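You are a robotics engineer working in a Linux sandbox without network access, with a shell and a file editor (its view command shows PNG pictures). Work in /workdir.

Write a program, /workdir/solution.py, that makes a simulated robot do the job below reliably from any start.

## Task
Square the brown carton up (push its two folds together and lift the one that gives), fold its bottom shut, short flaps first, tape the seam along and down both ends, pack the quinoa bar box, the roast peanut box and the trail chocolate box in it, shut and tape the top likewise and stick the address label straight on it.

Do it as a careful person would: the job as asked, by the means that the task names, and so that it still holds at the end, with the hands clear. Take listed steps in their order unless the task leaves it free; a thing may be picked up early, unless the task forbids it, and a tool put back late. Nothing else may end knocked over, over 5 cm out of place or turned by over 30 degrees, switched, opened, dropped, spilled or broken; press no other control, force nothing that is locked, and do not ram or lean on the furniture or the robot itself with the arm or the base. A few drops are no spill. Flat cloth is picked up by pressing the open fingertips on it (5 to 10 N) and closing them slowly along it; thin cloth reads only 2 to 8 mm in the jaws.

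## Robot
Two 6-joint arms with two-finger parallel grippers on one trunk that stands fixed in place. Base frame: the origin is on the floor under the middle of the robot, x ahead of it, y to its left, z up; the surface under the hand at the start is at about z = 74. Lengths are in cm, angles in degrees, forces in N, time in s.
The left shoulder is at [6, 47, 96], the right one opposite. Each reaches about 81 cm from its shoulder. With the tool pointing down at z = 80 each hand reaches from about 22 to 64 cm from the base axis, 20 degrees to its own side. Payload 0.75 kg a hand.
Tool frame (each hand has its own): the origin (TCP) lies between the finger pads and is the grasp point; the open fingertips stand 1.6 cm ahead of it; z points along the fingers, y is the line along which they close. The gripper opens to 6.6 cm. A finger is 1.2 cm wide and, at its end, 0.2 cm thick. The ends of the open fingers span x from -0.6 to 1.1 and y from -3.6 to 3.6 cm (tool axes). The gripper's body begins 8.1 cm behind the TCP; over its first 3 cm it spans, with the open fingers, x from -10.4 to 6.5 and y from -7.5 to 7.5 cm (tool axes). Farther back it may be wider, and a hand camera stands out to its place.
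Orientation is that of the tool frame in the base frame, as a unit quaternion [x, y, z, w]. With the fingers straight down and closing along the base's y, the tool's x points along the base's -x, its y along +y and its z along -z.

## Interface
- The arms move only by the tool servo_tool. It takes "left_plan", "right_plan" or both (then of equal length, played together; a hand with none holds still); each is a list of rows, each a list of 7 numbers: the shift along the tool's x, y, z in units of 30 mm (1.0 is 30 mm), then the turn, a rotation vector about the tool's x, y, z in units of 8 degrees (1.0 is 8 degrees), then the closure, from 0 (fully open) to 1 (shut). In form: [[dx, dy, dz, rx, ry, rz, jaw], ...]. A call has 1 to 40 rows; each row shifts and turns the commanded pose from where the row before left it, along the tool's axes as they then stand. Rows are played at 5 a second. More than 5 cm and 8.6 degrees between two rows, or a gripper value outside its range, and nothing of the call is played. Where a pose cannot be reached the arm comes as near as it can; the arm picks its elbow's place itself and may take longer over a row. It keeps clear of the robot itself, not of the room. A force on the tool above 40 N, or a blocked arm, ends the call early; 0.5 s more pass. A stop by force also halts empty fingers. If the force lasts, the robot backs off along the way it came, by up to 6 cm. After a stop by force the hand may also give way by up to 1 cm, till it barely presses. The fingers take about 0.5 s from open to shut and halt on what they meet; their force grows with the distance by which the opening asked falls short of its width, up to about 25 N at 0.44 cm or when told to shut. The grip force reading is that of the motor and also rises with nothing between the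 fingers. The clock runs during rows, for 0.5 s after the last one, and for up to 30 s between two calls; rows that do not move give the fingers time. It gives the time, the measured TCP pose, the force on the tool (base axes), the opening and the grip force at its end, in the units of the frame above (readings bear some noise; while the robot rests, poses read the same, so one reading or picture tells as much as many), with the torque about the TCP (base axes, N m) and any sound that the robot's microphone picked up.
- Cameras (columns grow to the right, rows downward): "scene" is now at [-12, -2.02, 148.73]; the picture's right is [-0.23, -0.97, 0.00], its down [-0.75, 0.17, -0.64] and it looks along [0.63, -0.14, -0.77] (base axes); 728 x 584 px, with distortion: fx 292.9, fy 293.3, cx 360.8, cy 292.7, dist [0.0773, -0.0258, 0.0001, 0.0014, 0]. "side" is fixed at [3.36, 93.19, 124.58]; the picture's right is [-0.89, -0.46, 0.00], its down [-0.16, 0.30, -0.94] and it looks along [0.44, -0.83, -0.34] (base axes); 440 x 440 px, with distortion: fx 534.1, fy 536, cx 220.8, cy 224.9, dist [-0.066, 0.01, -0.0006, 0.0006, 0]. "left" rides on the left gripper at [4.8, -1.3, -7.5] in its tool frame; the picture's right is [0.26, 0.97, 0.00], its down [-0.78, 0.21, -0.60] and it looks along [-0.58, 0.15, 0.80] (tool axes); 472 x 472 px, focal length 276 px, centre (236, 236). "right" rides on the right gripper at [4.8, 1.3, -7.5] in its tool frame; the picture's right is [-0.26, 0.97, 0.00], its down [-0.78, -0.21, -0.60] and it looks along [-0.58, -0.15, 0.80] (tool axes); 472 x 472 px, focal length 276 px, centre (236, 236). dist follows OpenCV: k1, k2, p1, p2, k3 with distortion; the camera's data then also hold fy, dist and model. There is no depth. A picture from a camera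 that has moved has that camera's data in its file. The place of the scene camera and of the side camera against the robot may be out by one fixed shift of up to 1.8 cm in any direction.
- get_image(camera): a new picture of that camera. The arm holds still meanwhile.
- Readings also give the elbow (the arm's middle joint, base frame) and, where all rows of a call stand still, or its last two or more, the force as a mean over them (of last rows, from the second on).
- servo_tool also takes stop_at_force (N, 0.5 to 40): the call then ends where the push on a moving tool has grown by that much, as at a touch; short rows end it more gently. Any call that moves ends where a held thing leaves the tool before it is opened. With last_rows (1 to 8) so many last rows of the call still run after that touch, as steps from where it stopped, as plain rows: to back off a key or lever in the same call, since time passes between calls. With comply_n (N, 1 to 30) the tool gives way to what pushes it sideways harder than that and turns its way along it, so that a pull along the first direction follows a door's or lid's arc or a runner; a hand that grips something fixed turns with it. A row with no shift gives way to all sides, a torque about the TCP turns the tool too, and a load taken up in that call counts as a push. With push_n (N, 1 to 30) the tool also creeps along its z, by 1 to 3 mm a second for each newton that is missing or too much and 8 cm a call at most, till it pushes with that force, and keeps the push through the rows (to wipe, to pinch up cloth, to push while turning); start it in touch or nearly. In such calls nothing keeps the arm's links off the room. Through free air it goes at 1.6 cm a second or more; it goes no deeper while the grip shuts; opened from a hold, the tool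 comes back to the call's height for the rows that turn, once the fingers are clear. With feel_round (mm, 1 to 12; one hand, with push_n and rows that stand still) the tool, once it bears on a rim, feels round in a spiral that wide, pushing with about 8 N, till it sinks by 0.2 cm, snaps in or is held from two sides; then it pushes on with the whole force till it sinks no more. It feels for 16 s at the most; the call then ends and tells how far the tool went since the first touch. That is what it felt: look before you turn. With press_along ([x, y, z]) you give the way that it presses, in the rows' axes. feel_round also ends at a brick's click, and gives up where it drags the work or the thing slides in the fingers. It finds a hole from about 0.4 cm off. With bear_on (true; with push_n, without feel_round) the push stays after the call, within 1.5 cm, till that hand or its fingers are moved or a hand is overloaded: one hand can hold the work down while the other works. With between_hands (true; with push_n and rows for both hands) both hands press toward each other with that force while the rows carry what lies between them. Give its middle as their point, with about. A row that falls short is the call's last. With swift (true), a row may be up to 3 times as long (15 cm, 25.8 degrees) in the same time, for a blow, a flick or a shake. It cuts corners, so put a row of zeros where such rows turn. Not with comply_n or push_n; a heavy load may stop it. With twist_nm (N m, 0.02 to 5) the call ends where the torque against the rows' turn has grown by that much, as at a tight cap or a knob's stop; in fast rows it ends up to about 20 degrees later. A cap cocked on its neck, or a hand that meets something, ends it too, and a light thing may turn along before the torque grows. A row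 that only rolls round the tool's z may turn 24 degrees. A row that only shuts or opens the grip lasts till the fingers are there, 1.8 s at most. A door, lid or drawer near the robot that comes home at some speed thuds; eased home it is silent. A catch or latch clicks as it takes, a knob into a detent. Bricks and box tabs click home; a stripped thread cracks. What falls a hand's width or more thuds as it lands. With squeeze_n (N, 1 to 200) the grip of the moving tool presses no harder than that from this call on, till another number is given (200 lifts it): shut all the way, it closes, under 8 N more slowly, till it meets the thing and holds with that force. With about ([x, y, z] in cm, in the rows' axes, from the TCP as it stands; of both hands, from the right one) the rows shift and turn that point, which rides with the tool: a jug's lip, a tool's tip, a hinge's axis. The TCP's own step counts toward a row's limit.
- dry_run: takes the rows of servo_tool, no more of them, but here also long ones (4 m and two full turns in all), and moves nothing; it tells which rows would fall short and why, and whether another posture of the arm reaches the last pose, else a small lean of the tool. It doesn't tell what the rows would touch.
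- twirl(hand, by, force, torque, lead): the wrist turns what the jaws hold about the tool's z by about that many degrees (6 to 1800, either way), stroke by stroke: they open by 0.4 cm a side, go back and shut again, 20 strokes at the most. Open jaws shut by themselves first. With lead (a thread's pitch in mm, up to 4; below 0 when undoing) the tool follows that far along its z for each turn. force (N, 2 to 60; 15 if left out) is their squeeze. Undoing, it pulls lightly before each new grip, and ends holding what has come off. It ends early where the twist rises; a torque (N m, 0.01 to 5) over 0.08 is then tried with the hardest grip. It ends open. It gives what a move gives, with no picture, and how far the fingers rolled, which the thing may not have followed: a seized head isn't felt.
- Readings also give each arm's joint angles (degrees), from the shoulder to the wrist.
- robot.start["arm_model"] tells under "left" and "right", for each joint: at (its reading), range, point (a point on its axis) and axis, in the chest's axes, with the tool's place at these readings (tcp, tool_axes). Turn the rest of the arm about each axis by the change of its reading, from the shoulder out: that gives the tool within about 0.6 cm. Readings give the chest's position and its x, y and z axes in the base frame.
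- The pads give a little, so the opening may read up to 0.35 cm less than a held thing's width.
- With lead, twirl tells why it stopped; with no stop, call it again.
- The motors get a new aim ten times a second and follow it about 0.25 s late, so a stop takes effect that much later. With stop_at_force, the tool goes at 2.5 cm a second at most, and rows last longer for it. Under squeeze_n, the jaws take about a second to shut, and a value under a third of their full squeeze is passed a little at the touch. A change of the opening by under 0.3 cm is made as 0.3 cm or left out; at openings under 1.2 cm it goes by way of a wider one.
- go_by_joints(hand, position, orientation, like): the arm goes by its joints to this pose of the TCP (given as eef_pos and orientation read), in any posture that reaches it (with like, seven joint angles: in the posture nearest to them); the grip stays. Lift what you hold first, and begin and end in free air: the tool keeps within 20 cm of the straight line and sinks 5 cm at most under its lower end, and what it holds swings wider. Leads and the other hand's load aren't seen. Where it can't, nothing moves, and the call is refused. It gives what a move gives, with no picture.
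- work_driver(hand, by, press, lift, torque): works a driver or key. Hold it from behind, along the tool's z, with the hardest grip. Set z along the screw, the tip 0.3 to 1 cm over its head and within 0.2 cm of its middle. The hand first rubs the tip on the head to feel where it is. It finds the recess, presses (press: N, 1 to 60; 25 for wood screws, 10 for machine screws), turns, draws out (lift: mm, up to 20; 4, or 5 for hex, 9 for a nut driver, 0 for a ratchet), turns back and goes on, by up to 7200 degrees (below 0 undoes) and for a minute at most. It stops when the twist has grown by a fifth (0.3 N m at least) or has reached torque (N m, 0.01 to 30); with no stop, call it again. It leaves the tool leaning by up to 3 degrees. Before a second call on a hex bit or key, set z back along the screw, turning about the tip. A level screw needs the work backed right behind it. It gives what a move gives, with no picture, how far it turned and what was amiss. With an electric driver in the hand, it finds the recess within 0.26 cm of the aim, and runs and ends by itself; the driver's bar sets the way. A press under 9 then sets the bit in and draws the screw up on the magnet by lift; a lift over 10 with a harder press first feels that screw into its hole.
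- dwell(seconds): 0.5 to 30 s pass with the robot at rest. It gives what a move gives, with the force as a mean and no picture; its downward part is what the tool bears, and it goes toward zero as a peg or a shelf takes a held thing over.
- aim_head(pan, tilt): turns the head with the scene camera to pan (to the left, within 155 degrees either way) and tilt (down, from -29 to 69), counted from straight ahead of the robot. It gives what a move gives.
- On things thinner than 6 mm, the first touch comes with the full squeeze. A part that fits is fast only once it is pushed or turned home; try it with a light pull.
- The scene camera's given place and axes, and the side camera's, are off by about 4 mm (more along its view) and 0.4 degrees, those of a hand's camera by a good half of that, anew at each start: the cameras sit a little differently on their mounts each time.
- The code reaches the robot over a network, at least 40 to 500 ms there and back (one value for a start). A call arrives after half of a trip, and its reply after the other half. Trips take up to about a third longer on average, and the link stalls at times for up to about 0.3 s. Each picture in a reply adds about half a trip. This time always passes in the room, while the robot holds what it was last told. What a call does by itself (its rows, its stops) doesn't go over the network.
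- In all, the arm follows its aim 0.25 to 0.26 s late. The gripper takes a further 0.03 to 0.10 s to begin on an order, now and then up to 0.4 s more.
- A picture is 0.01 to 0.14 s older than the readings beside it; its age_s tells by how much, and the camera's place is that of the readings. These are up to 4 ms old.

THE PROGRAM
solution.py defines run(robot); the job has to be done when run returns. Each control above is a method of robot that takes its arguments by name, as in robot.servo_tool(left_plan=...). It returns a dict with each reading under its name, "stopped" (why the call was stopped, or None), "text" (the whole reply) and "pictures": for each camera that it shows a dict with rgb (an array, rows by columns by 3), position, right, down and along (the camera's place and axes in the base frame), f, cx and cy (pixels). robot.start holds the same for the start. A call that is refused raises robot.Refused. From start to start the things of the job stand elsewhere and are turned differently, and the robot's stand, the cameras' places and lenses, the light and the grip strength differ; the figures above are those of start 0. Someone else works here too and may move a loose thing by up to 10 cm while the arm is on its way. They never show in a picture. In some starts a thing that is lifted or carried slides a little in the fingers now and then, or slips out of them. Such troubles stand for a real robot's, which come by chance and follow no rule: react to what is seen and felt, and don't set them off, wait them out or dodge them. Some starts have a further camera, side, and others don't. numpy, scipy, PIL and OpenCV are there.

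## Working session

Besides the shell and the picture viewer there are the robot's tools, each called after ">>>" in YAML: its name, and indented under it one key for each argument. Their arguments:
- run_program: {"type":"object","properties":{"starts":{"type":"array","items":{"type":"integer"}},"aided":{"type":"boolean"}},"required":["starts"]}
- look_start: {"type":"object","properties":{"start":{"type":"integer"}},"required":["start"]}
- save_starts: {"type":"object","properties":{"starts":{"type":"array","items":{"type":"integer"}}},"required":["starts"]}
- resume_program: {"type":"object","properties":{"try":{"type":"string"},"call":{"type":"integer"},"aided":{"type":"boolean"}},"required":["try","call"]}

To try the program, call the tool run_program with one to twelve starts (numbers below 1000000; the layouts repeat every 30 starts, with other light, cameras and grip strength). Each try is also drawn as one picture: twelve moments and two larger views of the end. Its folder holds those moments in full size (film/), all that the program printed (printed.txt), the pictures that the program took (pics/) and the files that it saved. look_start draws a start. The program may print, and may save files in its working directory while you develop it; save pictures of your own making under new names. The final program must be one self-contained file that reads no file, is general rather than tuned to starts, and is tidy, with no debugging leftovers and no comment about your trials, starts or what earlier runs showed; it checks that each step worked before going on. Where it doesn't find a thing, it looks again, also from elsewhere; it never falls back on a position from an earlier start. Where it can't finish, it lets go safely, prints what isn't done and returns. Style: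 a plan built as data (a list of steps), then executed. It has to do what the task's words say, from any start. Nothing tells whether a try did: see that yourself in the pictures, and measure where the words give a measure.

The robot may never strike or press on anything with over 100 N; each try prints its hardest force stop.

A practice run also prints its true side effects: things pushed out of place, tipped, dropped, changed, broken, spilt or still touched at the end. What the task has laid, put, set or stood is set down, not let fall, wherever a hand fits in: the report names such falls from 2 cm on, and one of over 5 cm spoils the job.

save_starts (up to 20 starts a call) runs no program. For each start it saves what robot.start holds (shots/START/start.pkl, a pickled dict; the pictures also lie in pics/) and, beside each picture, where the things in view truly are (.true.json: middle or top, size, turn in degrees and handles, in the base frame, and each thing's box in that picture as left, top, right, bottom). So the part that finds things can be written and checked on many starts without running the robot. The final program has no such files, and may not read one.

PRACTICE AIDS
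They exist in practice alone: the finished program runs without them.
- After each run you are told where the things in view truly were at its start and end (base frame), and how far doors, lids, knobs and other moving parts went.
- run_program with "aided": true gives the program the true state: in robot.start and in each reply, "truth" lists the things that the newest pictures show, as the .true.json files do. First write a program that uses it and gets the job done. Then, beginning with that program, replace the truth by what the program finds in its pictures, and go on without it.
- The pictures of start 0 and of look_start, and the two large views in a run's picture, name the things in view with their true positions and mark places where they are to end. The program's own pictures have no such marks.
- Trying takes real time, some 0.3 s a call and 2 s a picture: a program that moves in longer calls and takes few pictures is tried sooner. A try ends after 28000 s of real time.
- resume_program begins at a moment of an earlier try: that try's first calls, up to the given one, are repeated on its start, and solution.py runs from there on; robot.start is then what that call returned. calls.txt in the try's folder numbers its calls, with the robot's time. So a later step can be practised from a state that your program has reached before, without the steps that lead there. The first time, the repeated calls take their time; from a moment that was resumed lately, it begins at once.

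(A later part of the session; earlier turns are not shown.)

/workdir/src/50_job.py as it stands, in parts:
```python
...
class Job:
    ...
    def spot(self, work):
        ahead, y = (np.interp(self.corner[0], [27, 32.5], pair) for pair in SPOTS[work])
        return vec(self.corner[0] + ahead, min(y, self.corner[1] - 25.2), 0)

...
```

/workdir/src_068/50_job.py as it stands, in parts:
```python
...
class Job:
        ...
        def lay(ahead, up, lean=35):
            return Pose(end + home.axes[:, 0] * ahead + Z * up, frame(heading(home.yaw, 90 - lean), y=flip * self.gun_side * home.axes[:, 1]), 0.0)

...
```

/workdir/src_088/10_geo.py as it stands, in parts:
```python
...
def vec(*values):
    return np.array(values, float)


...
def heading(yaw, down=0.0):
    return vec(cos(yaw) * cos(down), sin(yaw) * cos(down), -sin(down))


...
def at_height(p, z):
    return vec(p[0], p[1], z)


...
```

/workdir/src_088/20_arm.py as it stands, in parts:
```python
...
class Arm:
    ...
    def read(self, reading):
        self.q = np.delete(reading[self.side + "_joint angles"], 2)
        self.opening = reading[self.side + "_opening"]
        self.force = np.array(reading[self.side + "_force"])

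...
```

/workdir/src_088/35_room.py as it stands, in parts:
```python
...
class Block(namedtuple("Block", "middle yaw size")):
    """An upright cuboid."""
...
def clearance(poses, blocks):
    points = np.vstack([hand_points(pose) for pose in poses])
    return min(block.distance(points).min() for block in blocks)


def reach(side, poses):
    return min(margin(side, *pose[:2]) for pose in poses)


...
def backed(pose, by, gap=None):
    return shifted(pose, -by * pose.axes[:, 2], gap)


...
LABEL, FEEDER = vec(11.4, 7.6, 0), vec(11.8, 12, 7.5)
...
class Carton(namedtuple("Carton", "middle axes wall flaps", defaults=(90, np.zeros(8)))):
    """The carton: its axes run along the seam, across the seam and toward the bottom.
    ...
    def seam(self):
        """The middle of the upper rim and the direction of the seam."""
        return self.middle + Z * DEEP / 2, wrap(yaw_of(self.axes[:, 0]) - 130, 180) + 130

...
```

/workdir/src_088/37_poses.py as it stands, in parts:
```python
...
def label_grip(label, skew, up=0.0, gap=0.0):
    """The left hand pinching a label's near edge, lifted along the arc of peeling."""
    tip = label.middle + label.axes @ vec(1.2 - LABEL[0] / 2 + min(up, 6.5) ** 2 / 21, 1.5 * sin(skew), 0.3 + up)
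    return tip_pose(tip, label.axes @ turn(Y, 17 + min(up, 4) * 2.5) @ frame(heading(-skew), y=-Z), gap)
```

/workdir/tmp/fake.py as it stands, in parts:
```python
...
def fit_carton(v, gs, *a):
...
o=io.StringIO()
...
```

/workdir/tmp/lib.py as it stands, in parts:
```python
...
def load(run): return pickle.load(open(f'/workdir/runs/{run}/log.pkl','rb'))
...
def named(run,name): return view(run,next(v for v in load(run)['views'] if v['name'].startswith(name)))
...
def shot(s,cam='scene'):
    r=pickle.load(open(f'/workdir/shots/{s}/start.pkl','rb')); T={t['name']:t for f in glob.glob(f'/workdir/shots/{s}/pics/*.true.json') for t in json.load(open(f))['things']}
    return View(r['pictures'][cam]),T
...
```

View /workdir/tmp/t.png

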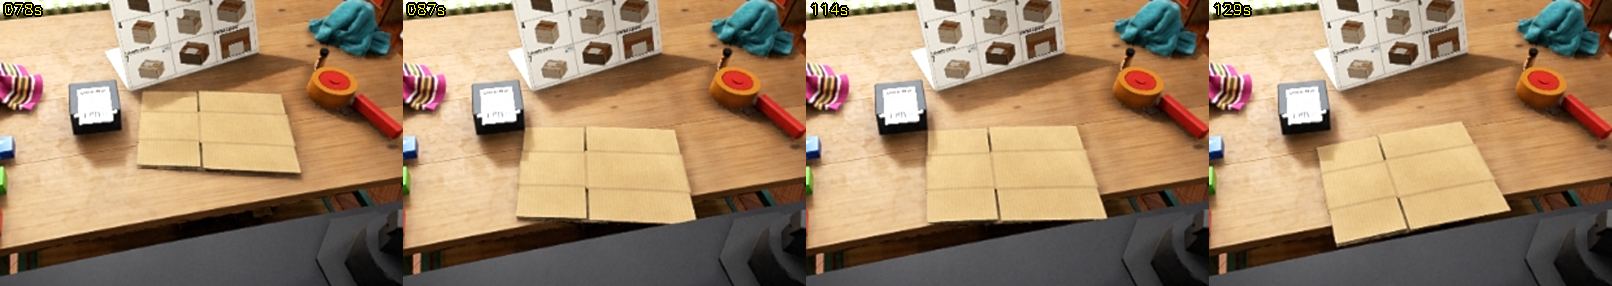

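```bash
cd /workdir && cat tmp/fake.py; cat > tmp/lab5.py <<'E'
exec(open('/workdir/tmp/lib.py').read())
LAY=[]
for s in range(12):
    v,T=shot(s); t=T['address label']; c=vec(27,25.5,74) if t['centre'][1]<2 and s!=1 else vec(32.5,25.5,74) if s==1 else vec(32.5,35.5,74)
    LAY.append((s,c,Block(vec(*t['centre']),t['yaw']+90,LABEL)))
for run in ['082_start12','083_start13','088_start14','088_start15']+['089_start%d'%k for k in range(16,22)]:
    J=load(run)['snaps']['2']['job']; LAY.append((int(run[-2:]),J['corner'],Block(*J['things']['label'][1:])))
pickle.dump([(s,c,tuple(l)) for s,c,l in LAY],open('/workdir/tmp/lay.pkl','wb'))
for s,c,label in LAY:
    job=Job.__new__(Job); job.corner=c; o=[]
    for shift in (0,3,6,9):
        rim=at_height(job.spot('taping'),84.35)-Y*shift; seam=139
        patch=Block(rim + heading(seam - 90) * 3.1 + 0.45 * Z, seam - 180, LABEL); box=Block(rim-5*Z,seam,vec(22.7,15.7,10.7))
        def parts(skew):
            grips = [label_grip(where, skew, up, 3.0) for where in (label, patch) for up in (0, 4, 11)]
            poses = grips + [backed(grip, 4) for grip in grips[::3]]
            return reach("left", poses), clearance(poses[:3] + poses[6:7], [box])
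        room=lambda k: min(parts(k)[0]/3,parts(k)[1],1.8)-abs(k)/100
        k=max(range(-20,75,3),key=room); o.append('%3d r%4.1f c%4.1f'%(k,*parts(k)))
    print('%2d'%s,c[:2],label.middle[:2],'%4d'%label.yaw,' | '.join(o))
for run,a,b in [('071_start0','585s','592s'),('076_start1','825s','831s'),('087_start13','726s','732s'),('088_start14','509s','517s'),('088_start15','512s','520s'),('089_start19','559s','567s')]:
    v=named(run,b); c=Carton(*v.meta['world']['carton'][1:])
    f,q=fit_carton(v,[c],12,range(-24,25,4),v.meta['world']['corner'][0]); print(run,f.middle-c.middle,'%.1f %.2f'%(f.seam[1]-c.seam[1],q))
E
python3 tmp/lab5.py
```

```text
# kinematic stand-in: fake.py [start]
import sys,pickle,numpy as np,os,io,contextlib,json,glob
from scipy.spatial.transform import Rotation as Rot
G={'FAKE':True}; src=''.join(open(f).read() for f in sorted(glob.glob('src/[0-8]*.py')))+open('src/dev_pre.py').read()+'SNAP=None\n'+open('src/dev_post.py').read()+open('exp/all.py').read(); D='/tmp/fk'+sys.argv[1]+os.environ.get('SEED',''); os.makedirs(D,exist_ok=True); os.chdir(D); exec(src,G)
class F:
    class Refused(Exception): pass
    def __init__(s,r):
        s.start=dict(r); s.r=dict(r); s.c={}; s.d={}
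        for i,h in enumerate(('left','right')):
            q=np.delete(r[h+'_joint angles'],2); s.d[h]=G['SNAP']['arms'][i]['drift'] if G['SNAP'] else np.zeros(6); s.c[h]=G['SNAP']['arms'][i]['aim'] if G['SNAP'] else G['forward'](h,q-G['sag'](q))
    def servo_tool(s,**k):
        for h in('left','right'):
            for row in k.get(h+'_plan',[]):
                p,R=s.c[h]; row=np.array(row)
                if not k.get('swift') and(np.linalg.norm(row[:3])*3>5 or np.linalg.norm(row[3:6])*8>8.6): print('!! long row',row)
                s.c[h]=p+R@row[:3]*3,R@Rot.from_rotvec(np.radians(row[3:6]*8)).as_matrix(); q=G['inverse'](h,*s.c[h]); q=q+G['sag'](q)
                old=np.delete(s.r[h+'_joint angles'],2); q=np.clip(old,q-G['FRICTION'],q+G['FRICTION'])
                if abs(q-old).max()>30: print('!! jump',h,old.round(),q.round())
                s.r[h+'_joint angles']=list(np.insert(q,2,0)); s.r[h+'_opening']=6.6*(1-row[6])
        s.r['stopped']=None
        if k.get('squeeze_n')==12: s.r['left_opening']=4.8
        if k.get('squeeze_n')==200: s.r['right_opening']=2.2
        s.r['heard']='rip, snap' if np.random.rand()<float(os.environ.get('RIP',1)) else ''
        return dict(s.r)
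    def get_image(s,camera): return dict(pictures={camera:dict(rgb=np.zeros((8,8,3),np.uint8),f=1,cx=1,cy=1,position=[0,0,0],right=[1,0,0],down=[0,1,0],along=[0,0,1])})
    def dwell(s,**k): return dict(s.r)
    aim_head=dwell
if G['SNAP']: r=dict(G['SNAP']['reading'],text='')
else:
    s=sys.argv[1]; r=pickle.load(open(f'/workdir/shots/{s}/start.pkl','rb')); r['text']=''; r['truth']=[t for f in glob.glob(f'/workdir/shots/{s}/pics/*.true.json') for t in json.load(open(f))['things']]
if not G['SNAP'] and not any('gun' in t['name'] for t in r['truth']): r['truth'].append(dict(name='red tape gun',centre=[57,-66,76.9],yaw=0,size=[30.7,12.5,5.8],handles=[[48,-68,76.9]]))
if not G['SNAP'] and not any('brown carton'==t['name'] for t in r['truth']): r['truth']+=[dict(name='brown carton',centre=[48,-26,74.2],yaw=-88,tilt=0)]
T={t['name']:t for t in r['truth']}; G['T']=T; G['OFF']=np.array(eval(os.environ.get('OFF','0,0,0')))
exec("""
def _blk(t): return Block(vec(*t['centre']), t['yaw'], vec(*t['size']))
CORNER = vec(32.5 if T['quinoa bar box']['centre'][0] > 38 else 27, 35.5 if T['roast peanut box']['centre'][1] > 7 else 25.5, TABLE)
import os; SEED = os.environ.get('SEED'); RNG = np.random.default_rng(int(SEED or 0)); U = lambda a, b=None: RNG.uniform(*((-a, a) if b is None else (a, b))) * bool(SEED)
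if SEED:
    CORNER = vec(*[(27, 25.5), (32.5, 25.5), (32.5, 35.5)][int(SEED) % 3], TABLE) + vec(U(0.7), U(0.7), 0)
    for k, (x0, x1, y0, y1, a0, a1) in {'brown carton': (12, 22, -58, -51, -106, -70), 'quinoa bar box': (8, 11, -36, -31, -40, 30), 'roast peanut box': (8, 11, -25, -22, -25, 30),
            'trail chocolate box': (19, 22, -32, -27, -110, -65), 'address label': (28, 33.5, -32, -26, -128, -70), 'red tape gun': (17, 31, -97, -86, -15, 18)}.items():
        T[k] = dict(T[k], centre=at_height(CORNER + vec(U(x0, x1), U(y0, y1), 0), T[k]['centre'][2]), yaw=U(a0, a1))
def jitter(g, d, a, w=0): return g._replace(middle=g.middle + d * U(0, 1) ** 0.5 * heading(U(180)), axes=turn(Z, U(a)) @ g.axes, wall=89 + U(w) if w else g.wall)
W = {k: _blk(T[k]) for k in BOXES}; c = T['brown carton']; a = heading(c['yaw']); W['c'] = Carton(c['centre'] + 7.5 * a, np.column_stack([a, Z, np.cross(a, Z)]), 2); N = [0]
solve_errors = lambda v: (np.zeros((3, 12)), 999, 999); find_corner = lambda v: CORNER; within = lambda *a: np.ones((8, 8), bool)
fit_box = lambda v, n, r: W[n]; W['g'] = _blk(T['red tape gun']); fit_gun = lambda *a: W['g']; hook(Job, 'withdraw', lambda *a: 'lay_gun_ready' in [f.name for f in traceback.extract_stack()] and W.update(g=JOB.home)); cover = lambda *a: 99; paler = lambda *a: True
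fit_label = lambda *a: None if JOB.left.gap == 0 else Block(vec(*T['address label']['centre']), T['address label']['yaw'] + 90, LABEL)
fit_held_gun = lambda v, m, A: (m, A, 9); taped = lambda v, s, a: np.ones(len(s), bool)
def fit_carton(v, gs, *a):
    who = [f.name for f in traceback.extract_stack()]; g = W['c']
    if 'draw_flat' in who:
        N[0] += 1
        if N[0] > 1: a = heading(-90 + U(5.5)); g = Carton(JOB.flat_spot() + vec(U(1.6), U(1.6), 0) + 18.5 * a, np.column_stack([a, Z, np.cross(a, Z)]), 2)
    elif 'square_up' in who: w = 25 if g.wall < 9 else 89 + U(5); g = jitter(g._replace(wall=w, middle=g.middle + g.axes[:, 0] * (7.5 * (cos(w) - cos(g.wall)) - 1.8)), 0.7, 1.5)
    elif not gs[-1].lying: g = gs[-1]
    if 'fold_long' in who and 'check_flaps' in who: g = g._replace(middle=g.middle + OFF)
    if 'check_turned' in who: g = jitter(gs[-1], 1.5, 5, 4)
    if 'swing' in who and JOB.hoped: g = jitter(g, 1.4, 3, 4)
    if 'check_flaps' in who: g = jitter(g, 2.5, 4) if 'fold_short' in who else jitter(g, 1.2, 3)
    W['c'] = g = g.resting(g.middle); return g, .5
hook(Job, 'slide_box', lambda r, s, n, goal: W.__setitem__(n, W[n]._replace(middle=goal)))
hook(Job, 'slide_box', None, lambda s, n, goal: ('pack' in s.robot.step or 'V' in os.environ) and print('SLIDE', n, s.things[n][:2], goal, s.things['carton'], s.things['feeder'][:2]))
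def moved(r, s, pose): n = min(BOXES, key=lambda n: np.linalg.norm(W[n].middle - LAST[0].p)); W[n] = Block(at_height(pose.p, W[n].middle[2]), -90, W[n].size)
LAST = [0]; hook(Job, 'take_box', lambda r, *a: LAST.__setitem__(0, r)); hook(Job, 'set_down', moved)
Arm.lag = property(lambda s: np.zeros(3)); Arm.stiffen = lambda *a: 0; WARN = {}
def row(a, pose):
    pts = hand_points(pose); J = JOB
    for k, b in [('table', TABLETOP), ('platform', TRUNK)] + [(k, J.things[k]) for k in ('feeder',) if k in J.things] + [('board', Block(CORNER + vec(52, -62, 15), 0, vec(20, 46, 30)))]:
        d = b.distance(pts).min()
        if d < (-0.1 if k == 'table' else 1.0) and d < WARN.get((J.robot.step, a.side, k), 9): WARN[J.robot.step, a.side, k] = round(float(d), 1)
hook(Arm, 'row', None, row)
import os; MARG = {}
if 'PACK' in os.environ: SPOTS['packing'] = eval(os.environ['PACK'])
def marg(a, pose):
    k = JOB.robot.step.split()[0] + a.side[0]
    MARG[k] = min(MARG.get(k, 99), round(margin(a.side, *pose[:2])))
hook(Arm, 'row', None, marg); FIRST = []; hook(Trouble, '__init__', lambda *a: FIRST.append((JOB.carton.middle, round(JOB.carton.seam[1]), JOB.home[:2], JOB.things.get('trail chocolate box', '  ')[:2])))
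""",G)
o=io.StringIO()
with contextlib.redirect_stdout(o): G['run'](F(r))
print(o.getvalue()[:600].strip(),G['WARN'] or '')
if 'TROUBLE' in o.getvalue(): L=list(open('notes.txt')); k=next(k for k,l in enumerate(L) if 'TROUBLE' in l); print(G['CORNER'],G['FIRST'][0], L[k].split('[(')[1][:260])
if 'MARG' in os.environ: print(' '.join(f'{k}:{v}' for k,v in G['MARG'].items() if v<4))
 0 [27.  25.5] [59.8 -2.3]  -34  31 r10.4 c14.5 |  31 r 8.3 c16.7 |  31 r 6.5 c19.0 |  31 r 5.6 c21.3
 1 [32.5 25.5] [60.7 -4.8]    8  64 r 6.1 c 3.0 |  64 r 4.4 c 5.3 |  37 r 7.3 c 2.0 |  34 r 5.4 c 4.0
 2 [32.5 35.5] [63.   5.8]   18  28 r11.7 c 2.1 |  25 r 6.1 c 3.9 |  28 r 8.8 c 6.8 |  28 r 6.7 c 9.6
 3 [32.5 35.5] [62.7  4.5]    6  25 r 8.3 c 3.4 |  25 r 6.1 c 5.8 |  28 r 8.8 c 9.5 |  28 r 6.7 c12.2
 4 [32.5 35.5] [62.7  5.5]   -5  43 r10.3 c11.5 |  43 r10.3 c13.8 |  43 r10.3 c16.2 |  43 r 9.5 c18.8
 5 [27.  25.5] [56.  -6.2]    5  64 r 7.7 c 5.1 |  37 r 9.0 c 1.9 |  31 r 6.5 c 2.7 |  31 r 5.6 c 5.5
 6 [27.  25.5] [59.4 -0.7]  -30  31 r10.4 c14.3 |  31 r 8.3 c16.6 |  31 r 6.5 c18.8 |  31 r 5.6 c21.2
 7 [32.5 35.5] [65.1  8.6]  -37  25 r 8.3 c20.2 |  25 r 6.1 c22.6 |   7 r 5.3 c21.3 |  28 r 6.7 c28.2
 8 [32.5 35.5] [64.2  8.9]  -19  25 r 8.3 c15.2 |  25 r 6.1 c17.5 |  28 r 8.8 c20.6 |  28 r 6.7 c23.3
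 9 [27.  25.5] [56.2 -3.9]  -16  40 r 8.8 c 7.9 |  40 r 8.8 c10.1 |  40 r 8.8 c12.4 |  40 r 8.8 c14.8
10 [32.5 35.5] [63.2  4.7]   16  28 r11.1 c 1.9 |  25 r 6.1 c 3.6 |  28 r 8.8 c 6.5 |  28 r 6.7 c 9.2
11 [32.5 35.5] [61.7  5.7]  -11  37 r10.3 c11.4 |  37 r10.3 c13.7 |  37 r10.3 c16.3 |  37 r10.3 c19.0
12 [33.  35.5] [64.6  5.9]    8  25 r 8.6 c 4.8 |  25 r 6.5 c 7.1 |  25 r 5.5 c 9.7 |  28 r 7.0 c13.4
13 [32.8 25. ] [60.9 -5.7]    0  55 r 6.4 c 2.5 |  55 r 6.4 c 4.7 |  55 r 6.4 c 7.0 |  34 r 2.0 c 5.2
14 [33.  35.8] [61.1  7.9]    0  25 r 6.6 c 7.2 |  25 r 6.5 c 9.9 |  25 r 5.5 c12.6 |  49 r 5.8 c20.0
15 [32.5 36. ] [62.5  7.2]    6  25 r 8.3 c 5.2 |  25 r 6.1 c 7.9 |  28 r 8.8 c11.6 |  28 r 6.7 c14.3
16 [32.8 35.5] [62.5  8.2]  -13  31 r 7.8 c13.2 |  31 r 7.8 c15.6 |   7 r 5.1 c13.4 |  31 r 7.8 c21.0
17 [27.8 25.2] [55.8 -5.5]   -3  55 r 8.4 c 5.2 |  31 r 5.7 c 2.8 |  31 r 5.7 c 5.1 |  31 r 5.7 c 7.6
18 [27.  31.2] [57.   1.5]   -2  31 r 5.7 c 7.1 |  31 r 5.7 c 9.5 |  31 r 5.7 c12.0 |  31 r 5.6 c14.4
19 [27.8 20.2] [57.8 -8.8]   19  61 r 1.4 c-0.4 |  58 r 4.1 c 1.3 |  58 r 4.1 c 3.6 |  55 r 3.9 c 5.1
20 [32.8 36. ] [60.8  7.7]   12  25 r 8.4 c 3.3 |  25 r 6.3 c 6.2 |  28 r 9.1 c 9.8 |  28 r 6.9 c12.7
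21 [32.2 35.8] [62.6  6.4]    0  25 r 5.2 c 6.9 |  25 r 5.2 c 9.7 |  46 r 5.5 c16.4 |  46 r 5.5 c19.0
071_start0 [ 0.  -0.1  0. ] -0.3 0.49
076_start1 [0.1 0.  0. ] 0.0 0.47
087_start13 [0. 0. 0.] -0.2 0.52
088_start14 [0. 0. 0.] 0.0 0.50
088_start15 [0. 0. 0.] 0.0 0.56
089_start19 [-2.5 -2.4  0. ] 9.8 0.49
```

```bash
cd /workdir && ls && wc -l src/*.py && cat src/50_job.py
```

```text
exp
pics
runs
shots
solution.py
src
src_058
src_067
src_068
src_069
src_073
src_078
src_082
src_083
src_088
start0
tmp
   132 src/10_geo.py
   160 src/20_arm.py
   100 src/30_cal.py
   133 src/35_room.py
    59 src/37_poses.py
   262 src/40_see.py
   812 src/50_job.py
   124 src/60_tape.py
    65 src/80_plan.py
    70 src/dev_post.py
    21 src/dev_pre.py
  1938 total

# ---------------------------------------------------------------- the job

SURVEY = np.array([[0, -20, 152, 80, 38, -42], [18, -42, 152, -4, 26, 60], [58, -36, 162, -90, 30, 38],
                   [78, -4, 134, -62, 64, 96], [64, 0, 98, -20, 72, 70], [54, -16, 104, 4, 60, 72],
                   [50, -2, 106, 12, 56, 34], [50, 22, 60, -40, 74, -18]], float)
DOWN = frame(-Z, y=Y)
LYING = np.column_stack([-Y, Z, -X])
AJAR = 12       # least angle of the carton's walls at which a fingertip gets under the fold
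SQUARED = 72    # least angle of its walls once it has been squared up
LEEWAY = 2.0    # how far beside the lying carton the fingertips come down
END = LONG / 2 + CARD
TAPE_SPOTS = np.array([(-END, -2.8), (-END, -1), *[(along, 0.4) for along in range(-10, 11, 2)], (END, -1), (END, -2.8)])

# Where the carton stands for each kind of work: how far in from the table's edge, and its y, for a near and for a far table.
SPOTS = {"folding": ((12, 12), (-13, -8.5)), "taping": ((9.5, 9.5), (-14.5, -12)),
         "rolling": ((11, 11), (-9, -8)), "packing": ((7.5, 6.5), (-1.5, 2.5))}


class Job:
    def __init__(self, robot):
        self.robot, self.body = robot, Body(robot)
        self.left, self.right = self.body.arms
        self.head = np.zeros(6)     # error of the scene camera
        self.corner = None          # near left corner of the table
        self.things = {}            # Blocks of what stands on the table, by name
        self.carton = None          # the carton as last seen
        self.hoped = []             # where it may have been taken since
        self.flaps = np.zeros(8)    # the angles at which its flaps should rest
        self.home = None            # where the tape gun belongs
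        self.gun_hold = None        # the gun's axes in the hand
        self.fresh_tape = False     # whether tape has been laid and not yet checked
        self.put_back = {}          # for each hand that carries something, how to set it down again
        self.attempt = 0

    # ------------------------------------------------------------ looking

    def look(self, arm=None):
        name = "scene" if arm is None else arm.side
        view = View(self.robot.get_image(camera=name)["pictures"][name], arm)
        return view.correct(self.head) if arm is None else view.correct(arm.mount, arm.zero)

    def seek(self, name, fit):
        """Find a thing with the scene camera; failing that, look again, and then from above with each hand."""
        for arm in (None, None, *self.body.arms):
            if arm is not None:
                self.body.go(arm, *self.route(arm, Pose(MIRROR[arm.side] @ vec(30, -26, 110), DOWN, OPEN)))
            found = fit(self.look(arm))
            if arm is not None:
                self.withdraw(arm)
            if found is not None:
                return found
        raise Trouble(f"the {name} was not found")

    def on_table(self, view):
        return within(view, Block(self.corner + vec(21, -55, 2), 0, vec(42, 110, 4)))

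    def find_box(self, name):
        """Look for one box; the others are noted where they show."""
        def fit(view):
            region = self.on_table(view) & ~within(view, self.things["gun"])
            boxes = {other: fit_box(view, other, region) for other in BOXES if other == name or other in self.things}
            self.things.update({other: box for other, box in boxes.items() if box is not None})
            return boxes[name]

        return self.seek(name, fit)

    def find_gun(self):
        """Find the tape gun; also tells which side it has up."""
        def fit(view):
            fits = ((fit_gun(view, self.on_table(view), side), side) for side in (1, -1))
            return next((found for found in fits if found[0]), None)

        self.things["gun"], side = self.seek("tape gun", fit)
        return self.things["gun"], side

    def label_in(self, view):
        return fit_label(view, within(view, Block(self.corner + vec(26, -30, FEEDER[2]), 0, vec(30, 36, 0))))

    def find_label(self):
        label = self.seek("address label", self.label_in)
        self.things["label"], self.things["feeder"] = label, feeder_of(label)
        return label

    def find_carton(self):
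        guesses = [guess._replace(wall=wall, flaps=self.flaps) for guess in [self.carton] + self.hoped
                   for wall in ((2, 14, 24, 40, 60, 78, 90) if guess.lying and guess.wall < SQUARED else (guess.wall,))]

        def fit(view):
            fits = []
            for radius, spin, enough in ((12, 24, 0.42), (24, 72, 0.34)):
                fits.append(fit_carton(view, guesses, radius, range(-spin, spin + 1, 4), self.corner[0]))
                found, seen = max(fits, key=lambda fit: fit[1])
                if seen > (enough if view.arm is None else 0.48):
                    return found
            return None

        self.carton, self.hoped, self.body.stirred = self.seek("carton", fit), [], False
        self.things["carton"] = self.carton._replace(flaps=self.flaps).block()
        return self.carton

    def find_flat(self, beyond=0.0):
        """Find the lying carton; gives a spot at or beyond its left fold, the direction to the other fold and the angle of its walls."""
        carton = self.find_carton()
        along, half = carton.axes[:, 0], (LONG + WIDE * cos(carton.wall)) / 2
        return at_height(carton.middle - along * (half + beyond), TABLE), yaw_of(along), carton.wall

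    def find_seam(self):
        """Find the upright carton, unless it has just been seen."""
        if not (self.find_carton() if self.body.stirred else self.carton).upper.any():
            raise Trouble("the carton is not upright")
        return self.carton.seam

    def glance(self, view):
        """Follow a slight shift of the shut carton while the hands are over it; tells whether it is still there."""
        found, seen = fit_carton(view, [self.carton._replace(flaps=np.where(self.carton.upper, 90, self.flaps))], 2, (-4, 0, 4), self.corner[0])
        if seen > 0.3:
            self.carton = found
        return seen > 0.3

    def take_stock(self):
        self.corner = find_corner(self.look())
        gun, _ = self.find_gun()
        self.home = gun._replace(yaw=gun.yaw + np.clip(16 - self.gun_skew(gun), 0, 23))
        self.carton = Carton(self.corner + vec(17, -62, 0), LYING, 2)
        self.find_carton()
        self.find_label()
        for name in BOXES:
            self.find_box(name)

    # ------------------------------------------------------------ moving about

    def retreat(self):
        """After a trouble: ease off, come clear, set down what is still held and withdraw."""
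        body = self.body
        body.relax()
        body.move({arm: [arm.pose] for arm in body.arms}, free=False)
        self.put_back = {arm: chore for arm, chore in self.put_back.items() if arm.opening > 1}
        for arm in body.arms:
            if arm not in self.put_back:
                arm.lever, gap = Z * TIP, max(arm.gap, 2.0)
                clear = [shifted(backed(arm.pose, back), Z * back / 6, gap) for back in (3, 6)]
                body.go(arm, Pose(gap=gap), Pose(), *[pose for pose in clear if reach(arm.side, [pose]) > 0], free=False)
                self.withdraw(arm)
        for chore in list(self.put_back.values()):
            chore()

    def withdraw(self, *arms):
        """Lift the hands and take them out of the scene camera's way."""
        arms = arms or self.body.arms
        rests = {arm: Pose(MIRROR[arm.side] @ vec(30, -44 if arm is self.left else -62, 104), DOWN, OPEN) for arm in arms}
        arms = [arm for arm in arms if np.linalg.norm(arm.pose.p - rests[arm].p) > 3]
        if arms:
            self.body.move({arm: self.route(arm, rests[arm]) for arm in arms})

    def route(self, arm, pose, over=None):
        """Waypoints to a pose by way of a safe height."""
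        over = self.ceiling() if over is None else over
        stops = [arm.pose, self.raised(arm, arm.pose, over), self.raised(arm, pose, over), pose]
        return [point for a, b in zip(stops, stops[1:]) for point in arm.leg(a, b)]

    def ceiling(self):
        return max([TABLE + 8] + [block.corners()[:, 2].max() for block in self.things.values()]) + 3

    @staticmethod
    def raised(arm, pose, over):
        """The pose lifted till the hand is above a height; drawn in or tipped down if that is out of reach."""
        inward = unit(at_height(MIRROR[arm.side] @ SHOULDER - pose.p, 0))
        pivot = unit(np.cross(Z, pose.axes[:, 2]) + 1e-6)
        for tilt, pull in sorted(np.ndindex(5, 13), key=lambda change: 4 * change[0] + change[1]):
            high = Pose(pose.p + inward * pull, turn(pivot, 10 * tilt) @ pose.axes, pose.gap)
            high = shifted(high, Z * max(0.0, over - hand_points(high)[:, 2].min()))
            if reach(arm.side, [high]) > min(reach(arm.side, [pose]) - 1, 0):
                return high
        return pose

    def others(self, *names):
        return [block for name, block in self.things.items() if name not in names]

    def calibrate(self):
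        self.robot.aim_head(pan=-12, tilt=47)
        self.withdraw()
        views = [self.look()]
        for k in range(len(SURVEY)):
            self.body.fly({arm: Pose(*forward(arm.side, SURVEY[(k + lead) % len(SURVEY)]), OPEN)
                           for arm, lead in ((self.left, 4), (self.right, 0))})
            views += [self.look(arm) for arm in self.body.arms]
        errors, agreeing, _ = solve_errors(views)
        if agreeing < 300:
            raise Trouble("the cameras do not agree")
        for arm, row in zip(self.body.arms, errors):
            arm.mount, arm.zero = row[:6], row[6:]
        self.head = errors[2, :6]
        self.withdraw()

    # ------------------------------------------------------------ the small boxes

    def grip_for(self, name, pitches=(0, 12, -12, 24, -24)):
        """The most upright pose in which the left hand can take a box across its width, or None."""
        box = self.things[name]
        for pitch in pitches:
            for yaw in (wrap(box.yaw + 45, 180) - 45, wrap(box.yaw + 45, 180) + 135):
                grip = Pose(at_height(box.middle, box.middle[2] + box.size[2] / 2),
                            frame(heading(yaw, 90 - pitch), y=heading(yaw + 90)), OPEN)
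                poses = [grip, backed(grip, 3), backed(grip, 6)]
                if reach("left", poses) > 3 and clearance(poses, self.others(name)) > 0.7:
                    return grip
        return None

    def slide_box(self, name, goal):
        """Draw a box over the table with two fingertips on its top."""
        box, options = self.things[name], []
        whole = at_height(goal - box.middle, 0)
        top = at_height(box.middle, TABLE + box.size[2]) - unit(whole) * 0.5
        for arm, way, yaw, lean in product(self.body.arms, (whole, 0.6 * whole), (box.yaw + 90, box.yaw - 90), (0, 15, -15, 30, -30, 42, -42)):
            pose = tip_pose(top, frame(heading(yaw, 90 - lean), y=heading(yaw + 90)), 4.0)
            poses = [pose, backed(pose, 4), backed(pose, 8), shifted(pose, way), shifted(pose, way + 4 * Z)]
            room = min(clearance(poses, self.others(name) + [TABLETOP]), 2) * 8 + min(reach(arm.side, poses) - 3, 0) * 20
            options.append((room - abs(lean) / 10 - 2 * np.linalg.norm(whole - way), arm, way, pose))
        _, arm, way, pose = max(options, key=lambda option: option[0])
        self.body.go(arm, *self.route(arm, backed(pose, 8)), backed(pose, 2))
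        self.body.go(arm, shifted(pose, -0.45 * Z), step=0.6)
        self.body.go(arm, shifted(pose, way * (1 + 0.6 / np.linalg.norm(way)) - 0.45 * Z), step=1.0, free=False)
        self.body.go(arm, shifted(arm.pose, Z), backed(arm.pose, 5), step=1.5, free=False)
        self.withdraw(arm)

    def take_box(self, name, *pitches):
        """Grip a box with the left hand and lift it a little."""
        arm = self.left
        for _ in range(6):
            self.find_box(name)
            grip = self.grip_for(name, *pitches)
            if grip is None:
                self.slide_box(name, self.open_spot(name, *pitches))
                continue
            self.body.go(arm, *self.route(arm, backed(grip, 6)))
            view, box = self.look(arm), self.things[name]
            self.things[name] = box = fit_box(view, name, within(view, box._replace(size=box.size + vec(4, 4, 0)))) or box
            grip = self.grip_for(name, *pitches) or grip
            if np.linalg.norm((grip.p - box.middle)[:2]) < 1.5:
                self.body.go(arm, backed(grip, 6), backed(grip, 3.5), grip, step=1.0)
                self.body.go(arm, Pose(gap=0.0), squeeze_n=12)
                if abs(arm.opening - box.size[1]) < 0.6:
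                    self.put_back[arm] = partial(self.set_down, grip)
                    self.body.go(arm, backed(grip, 4, 0.0), step=1.2, free=False)
                    return grip
                self.body.go(arm, Pose(gap=OPEN), Pose(), backed(grip, 6), free=False)
            self.withdraw(arm)
        raise Trouble(f"the {name} could not be picked up")

    def set_down(self, pose):
        """Stand the box in the left hand on the table."""
        arm = self.left
        self.body.go(arm, *self.route(arm, shifted(pose, 2 * Z, 0.0), self.ceiling() + 2))
        self.body.go(arm, pose._replace(gap=0.0), step=0.6)
        self.put_back.pop(arm, None)
        self.body.go(arm, Pose(gap=OPEN), free=False)
        self.body.go(arm, backed(pose, 5, OPEN))
        self.withdraw(arm)

    def open_spot(self, name, *pitches):
        """The nearest free place to which a box can be slid so that the left hand can take it."""
        box = self.things[name]
        ways = [far * heading(yaw) for far in (4, 6, 8, 11, 14, 18) for yaw in (135, 160, 110, 180, 90, 60, 0, -135)]

        def handy(spot):
            self.things[name] = box._replace(middle=spot)
            grip, self.things[name] = self.grip_for(name, *pitches), box
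            return grip is not None

        for shortfalls, way in product(((0, 1.5), (0.7,)), ways):
            spot, swept = box.middle + way, np.linspace(box.corners(), box.corners() + way, 6)[1:].reshape(-1, 3)
            safe = spot[0] > self.corner[0] + 4 and spot[1] < self.corner[1] - 3.5 and min(b.distance(swept).min() for b in self.others(name)) > 0.3
            if safe and all(handy(spot - short * unit(way)) for short in shortfalls):
                return spot
        raise Trouble(f"the {name} is out of reach")

    def set_aside(self, name, ahead, inset):
        """Clear the work area: put a box by the table's left edge."""
< truncated lines 310-586 >
...(arm.side, [pinch(arm, stage, style, back=4.5 * (stage in (0, 2))) for stage in np.linspace(0, 2, 25)])

        def play(stages, gap=0.0, back=0.0, **options):
            body.move({arm: [pinch(arm, stage, styles[arm], gap, back) for stage in stages] for arm in body.arms}, **options)

        staggers = [{arm: max(((1, along), (-1, along)), key=lambda style: room(arm, style)) for arm, along in zip(body.arms, stagger)}
                    for stagger in ((7, -1), (-1, 7))]
        styles = max(staggers, key=lambda option: min(room(arm, option[arm]) for arm in body.arms))
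        body.move({arm: self.route(arm, pinch(arm, 0, styles[arm], OPEN, 4.5)) for arm in body.arms})
        play([0], OPEN, step=1.2)
        play([0], squeeze_n=200)
        play(np.linspace(0, 1, 9), step=0.8, swing=3, free=False)
        body.wait(10)
        play(np.linspace(1, 2, 4), step=0.8, swing=3, free=False)
        play([2], OPEN, free=False)
        play([2], OPEN, 4.5, step=1.5)
        self.withdraw()
        self.check_flaps(False, (left[1], right[1]), 20)

    def face_flaps(self, short, astride=None):
        """Bring the hands beside two opposite flaps; gives a function that turns {arm: stages of flap_press} into paths."""
        rim, yaw = self.find_seam()
        presses = {arm: flap_press(arm.side, rim, yaw, short, arm is astride) for arm in self.body.arms}
        self.body.move({arm: self.route(arm, press(0, 0, 3)) for arm, press in presses.items()})
        return lambda stages: {arm: [presses[arm](*stage) for stage in way] for arm, way in stages.items()}

    def break_crease(self, paths, folding, backing, stance):
        """Fold one flap level against the other hand; stance gives that hand's stage for a share of the thrust."""
        for angle in range(10, 91, 10):
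            folding.strain[0] *= np.interp(angle, [50, 70], [1, 0])      # the soft waist would shoot ahead as the flap gives
            self.body.insist(paths({folding: [(angle,)], backing: [stance(max(cos(angle), 0))]}), step=0.8, swing=4)
            if folding.lag @ unit(folding.goal.push) > 2.2:
                raise Trouble("a flap is stuck")

    def fold_upright(self, paths, folding, backing, radius):
        """Fold one flap while the other hand backs the carton at a distance above the opposite crease."""
        self.body.move(paths({folding: [(0, 0, 2), (0, 0, 2), (0, 0)], backing: [(0, 0, 2), (0, 0, 2, radius), (0, 0, 0, radius)]}), step=0.8)
        self.break_crease(paths, folding, backing, lambda share: (0, share, 0, radius))

    def splay(self, attempt=None):
        """Lean the long flaps outward, so that they do not pinch the short ones; if given an attempt, only then."""
        if attempt in (None, self.attempt):
            self.swing("packing", 174, 3.5)
            self.bend((-24, -10), (-24, -10))

    def fold_short(self, side, radius):
        """Break the crease of one short flap; the other hand backs the carton so far above its rim."""
        body = self.body
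        folding, backing = body.arms if side == "left" else body.arms[::-1]
        paths = self.face_flaps(True)
        self.fold_upright(paths, folding, backing, radius)
        body.wait(10)
        body.relax()
        body.move(paths({folding: [(80, 0.4), (50, 0), (50, 0, 2)],
                         backing: [(0, 0.2, 0, radius), (0, 0, 0, radius), (0, 0, 2, radius)]}), step=0.8, free=False)
        self.withdraw()
        self.check_flaps(True, (54 * (side == "left"), 54), 22)

    def set_short(self):
        """Hold both short flaps well down in the carton, so that they spring back to level."""
        body, paths = self.body, self.face_flaps(True)
        body.move(paths({arm: [(30, 0, 2), (60, 0, 2), (60, 0)] for arm in body.arms}), step=1.0)
        body.insist(paths({arm: [(angle, min(1, (angle - 60) / 25)) for angle in np.linspace(60, 145, 9)[1:]] for arm in body.arms}), step=0.8)
        body.wait(12)
        body.relax()
        body.move(paths({arm: [(angle, 0) for angle in range(135, 94, -10)] + [(90, 0, 2)] for arm in body.arms}), step=0.8, free=False)
        self.withdraw()
        self.check_flaps(True, (88, 88), 14)

    def fold_long(self):
        """Fold one long flap, which presses the short ones level, then the other; hold both till they set."""
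        body = self.body
        first, second = body.arms if self.attempt % 2 else body.arms[::-1]
        paths = self.face_flaps(False, first)
        self.fold_upright(paths, first, second, 3.0)
        body.relax()
        body.move(paths({first: [(90, 1.8)], second: [(0, 0, 1.5, 3.0), (0, 0, 1.5), (0, 0)]}), step=0.8, free=False)
        self.break_crease(paths, second, first, lambda share: (90, 1.8, 0, None, share))
        body.relax()
        body.move(paths({arm: [(90, 1.4)] for arm in body.arms}), free=False)
        body.wait(12)
        body.move(paths({arm: [(90, 0), (75, 0), (60, 0), (50, 0, 0.5), (50, 0, 2.5)] for arm in body.arms}), step=0.8, free=False)
        self.withdraw()
        self.check_flaps(False, (53, 53), 17)

    # ------------------------------------------------------------ taping

    @staticmethod
    def gun_grip(gun):
        return Pose(gun.middle + gun.axes @ GUN_GRIP, frame(heading(gun.yaw, 52), y=-gun.axes[:, 1]), OPEN)

    @staticmethod
    def gun_skew(gun):
        """By how much the gun points to the left of the right arm; the wrist needs some to take it from behind."""
        return wrap(gun.yaw - yaw_of(gun.middle - SHOULDER))

    def lay_gun_ready(self):
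        """If the hand cannot take the gun as it lies, bring it round by its handle."""
        for _ in range(4):
            (gun, side), home = self.find_gun(), self.home
            if side < 0 or abs(wrap(gun.yaw - home.yaw)) > 45 or np.linalg.norm(gun.middle - home.middle) > 15:
                self.fetch_gun(gun, side)
            elif self.gun_skew(gun) < min(13, self.gun_skew(home) - 4) or reach("right", [self.gun_grip(gun)]) < 1:
                way = [Block(gun.middle + (home.middle - gun.middle) * t, gun.yaw + wrap(home.yaw - gun.yaw) * t, GUN) for t in np.linspace(0, 1.05, 4)]
                self.lead_gun([handle_grip(place.middle + place.axes @ vec(-6, -1.8, 0.3), place.yaw, 85) for place in way])
            else:
                return
        raise Trouble("the tape gun does not lie ready to hand")

    def fetch_gun(self, gun, side):
        """Lift a fallen gun by the end of its handle till it hangs, stand it on its nose and lay it down at home, hub up."""
        home, grip = self.home, vec(-8.5, -1.8, 0)
        handle, spot = gun.middle + gun.axes @ (grip * vec(1, side, 1)), vec(48, home.middle[1], TABLE)
        facing = home.yaw + wrap(gun.yaw + 90 * (1 - side) - home.yaw)
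        laying = (0, 31, 40), (0, 24, 40), (-5, 21, 48), (-9, 17, 62), (-9, 11, 76), (-6, 3.5, 80)      # ahead, up, pitch

        def way(flip, pitch, laps):
            stations = [(handle, facing, pitch), (handle + 4 * Z, facing, pitch)]
            stations += [(spot + 31 * Z, yaw, 90) for yaw in np.linspace(facing + 360 * laps, home.yaw, 7)]
            stations += [(spot + home.axes @ vec(ahead, 0, up), home.yaw, slope) for ahead, up, slope in laying]
            return [handle_grip(*station, flip) for station in stations + [(home.middle + home.axes @ vec(-10, -1.8, 0.6), home.yaw, 80)]]

        def room(poses):
            joints = np.array([inverse("right", *pose[:2]) for pose in poses])
            return (min(reach("right", poses + [backed(poses[0], 6)]), 15) - abs(np.diff(joints, axis=0)).max() / 10
                    + 10 * min(clearance(poses[:2], self.others("gun")), 2) - 20 * poses[0].axes[2, 2])

        self.lead_gun(max((way(*style) for style in product((1, -1), range(50, 131, 10), (0, 1, -1))), key=room))

    def lead_gun(self, poses):
        """Grip the gun's handle at the first of some poses and let go at the last."""
        body, arm = self.body, self.right
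        body.go(arm, *self.route(arm, backed(poses[0], 6, OPEN)))
        body.go(arm, poses[0]._replace(gap=OPEN), step=1.0)
        body.go(arm, Pose(gap=0.0), squeeze_n=200)
        body.go(arm, *poses, step=1.0, swing=3, free=False)
        body.go(arm, Pose(gap=OPEN), Pose(), backed(poses[-1], 6, OPEN), free=False)
        self.withdraw(arm)

    def gun_lift(self, gun):
        """Joint angles with the gun just above a place, and high above it."""
        low = shifted(self.gun_grip(gun), 2.5 * Z)
        q = inverse("right", *low[:2])
        high = vec(min(low.p[0] - 5, self.corner[0] + 19), low.p[1], low.p[2] + 20)
        return q, np.r_[inverse("right", high, low.axes)[:3], q[3:]]

    def gun_approach(self, gun):
        """Joint angles with the open hand high above the gun, and just behind its handle."""
        grip = self.gun_grip(gun)
        q = inverse("right", *backed(grip, 7)[:2])
        return np.r_[inverse("right", grip.p + vec(-5, 0, 22.5), grip.axes)[:3], q[3:]], q

    def take_gun(self):
        body, arm, (gun, _) = self.body, self.right, self.find_gun()
        body.go(arm, *arm.through(self.gun_approach(gun)[0]))
        view = self.look(arm)
        gun = fit_gun(view, within(view, gun._replace(size=gun.size + vec(20, 20, 0)))) or gun
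        grip = self.gun_grip(gun)
        body.go(arm, *arm.through(self.gun_approach(gun)[1]))
        body.go(arm, grip, step=1.0)
        body.go(arm, Pose(gap=0.0), squeeze_n=200)
        if abs(arm.opening - 2.2) > 0.5:
            raise Trouble("the tape gun is not in the hand")
        self.put_back[arm] = self.put_gun
        self.gun_hold = grip.axes.T @ gun.axes @ turn(Y, 10)        # it tips till its handle meets the palm
        arm.lever = self.gun_hold @ (ROLLER - GUN_GRIP)
        body.go(arm, *arm.through(*self.gun_lift(gun)), step=1.5, free=False)

    def put_gun(self):
        body, arm, grip = self.body, self.right, self.gun_grip(self.home)
        low = self.carton.seam[0][2] + 8 - (arm.pose.p + arm.pose.axes @ arm.lever)[2]
        if low > 1:
            body.go(arm, self.raised(arm, arm.pose, hand_points(arm.pose)[:, 2].min() + low), step=1.5)
        body.go(arm, *arm.through(self.gun_lift(self.home)[1]))
        body.go(arm, *arm.through(self.gun_lift(self.home)[0]), step=2)
        body.go(arm, grip._replace(gap=0.0), step=0.5, free=False)
        arm.lever = Z * TIP
        self.put_back.pop(arm, None)
        body.go(arm, grip._replace(gap=0.0), Pose(gap=OPEN), Pose(), backed(grip, 7), step=1.5, free=False)
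        body.go(arm, *arm.through(self.gun_approach(self.home)[0]))
        self.things["gun"] = self.home
        self.withdraw(arm)

    def tape(self):
        """Tape the seam and down both ends; the left hand holds the flaps and the carton down."""
        if self.fresh_tape:
            return
        body, left, (rim, yaw) = self.body, self.left, self.find_seam()
        body.go(left, *self.route(left, straddle(rim, yaw, 6), rim[2] + 7))
        body.go(left, straddle(rim, yaw, 3.5, 4), straddle(rim, yaw, 0, 10), straddle(rim, yaw, 0, 19), step=0.7)
        if not self.glance(self.look()) or left.lag[2] < -1.5:
            raise Trouble("the flaps are not held shut")
        self.take_gun()
        run = TapeRun(self)
        run.far_half()
        body.go(left, straddle(rim, yaw), straddle(rim, yaw, 3), steady(rim, yaw, 3), steady(rim, yaw), steady(rim, yaw, 0, 19), step=1.0, free=False)
        run.near_half()
        self.flaps[self.carton.upper], self.fresh_tape = 90, True
        body.go(left, steady(rim, yaw), steady(rim, yaw, 4), free=False)
        self.withdraw(left)
        self.put_gun()

    def check_tape(self):
        """Look at the seam and the near end, and with the right hand at the seam and the far end."""
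        self.fresh_tape = False
        arm, (rim, yaw) = self.right, self.find_seam()
        way, across = heading(yaw), heading(yaw + 90)
        spots = rim + TAPE_SPOTS @ [way, Z]
        near = taped(self.look(), spots[2:], across)
        self.body.go(arm, *self.route(arm, Pose(rim - 18 * way + 3 * Z, frame(-Z + 0.25 * X + 0.13 * way, x=-way), OPEN)))
        far = taped(self.look(arm), spots[:-2], across)
        self.withdraw(arm)
        if not np.r_[far[:2], far[2:] | near[:-2], near[-2:]].all():
            raise Trouble("the tape has gaps")

    # ------------------------------------------------------------ the label

    def stick_label(self):
        """Peel the label off its feeder and lay it along the seam; the right hand holds it while the left lets go, then smooths it."""
        body, left, right = self.body, self.left, self.right
        rim, seam = self.find_seam()
        patch, bare = (Block(rim + heading(seam - 90) * across + 0.45 * Z, seam - 180, LABEL) for across in (3.1, -4.5))
        if self.attempt and paler(self.look(), patch, bare):
            return
        label = self.find_label()

        def room(skew):
            grips = [label_grip(where, skew, up, 3.0) for where in (label, patch) for up in (0, 4, 11)]
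            poses = grips + [backed(grip, 4) for grip in grips[::3]]
            return min(reach("left", poses) / 3, clearance(poses[:3] + poses[6:7], self.others("label", "feeder")), 1.8) - abs(skew) / 100

        def press(along, force=0.0, up=0.0):
            return tip_pose(patch.middle + patch.axes[:, 0] * along + Z * (0.2 + up), frame(heading(seam, 70), x=-Z), 4.0, -Z * force)

        def dabs(*places):
            return [press(along, force, up) for along in places for force, up in ((0, 0.7), (0, 0), (8, 0), (8, 0), (0, 0))]

        skew = max(range(-20, 75, 3), key=room)
        body.go(left, *self.route(left, backed(label_grip(label, skew, 0, 3.0), 4)))
        body.go(left, label_grip(label, skew, 0, 3.0), step=0.8)
        body.go(left, Pose(gap=0.0), squeeze_n=200)
        body.go(left, *[label_grip(label, skew, up) for up in (1, 2, 3, 4, 5, 6.5, 11)], step=0.6, swing=3, free=False)
        body.go(left, *left.leg(left.pose, label_grip(patch, skew, 10)), step=2)
        if self.label_in(self.look()):
            raise Trouble("the label has stayed on its feeder")
        body.go(left, *[label_grip(patch, skew, up) for up in (6.5, 5, 4)], step=0.6, swing=3)
        body.go(left, *[label_grip(patch, skew, up) for up in (3, 2, 1, 0.2)], step=0.4, swing=3, free=False)
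        body.go(right, *self.route(right, press(4.9, 0, 3)))
        body.go(right, *dabs(4.9, 3.5, 2.1, 0.7)[:-1], step=0.6)
        loose, out = label_grip(patch, skew, 0.5, 1.2), 3 * heading(seam)
        body.go(left, loose, Pose(), free=False)
        body.go(left, shifted(loose, out), step=0.4, free=False)
        body.go(left, shifted(backed(loose, 5), 2 * Z + out), free=False)
        body.go(right, press(0.7), press(0.7, 0, 0.7), *dabs(-0.7, -2.1, -3.5, -4.9), press(-4.9, 0, 3), step=0.6, free=False)
        self.withdraw()
        if not paler(self.look(), patch, bare):
            raise Trouble("the label is not on the carton")
```

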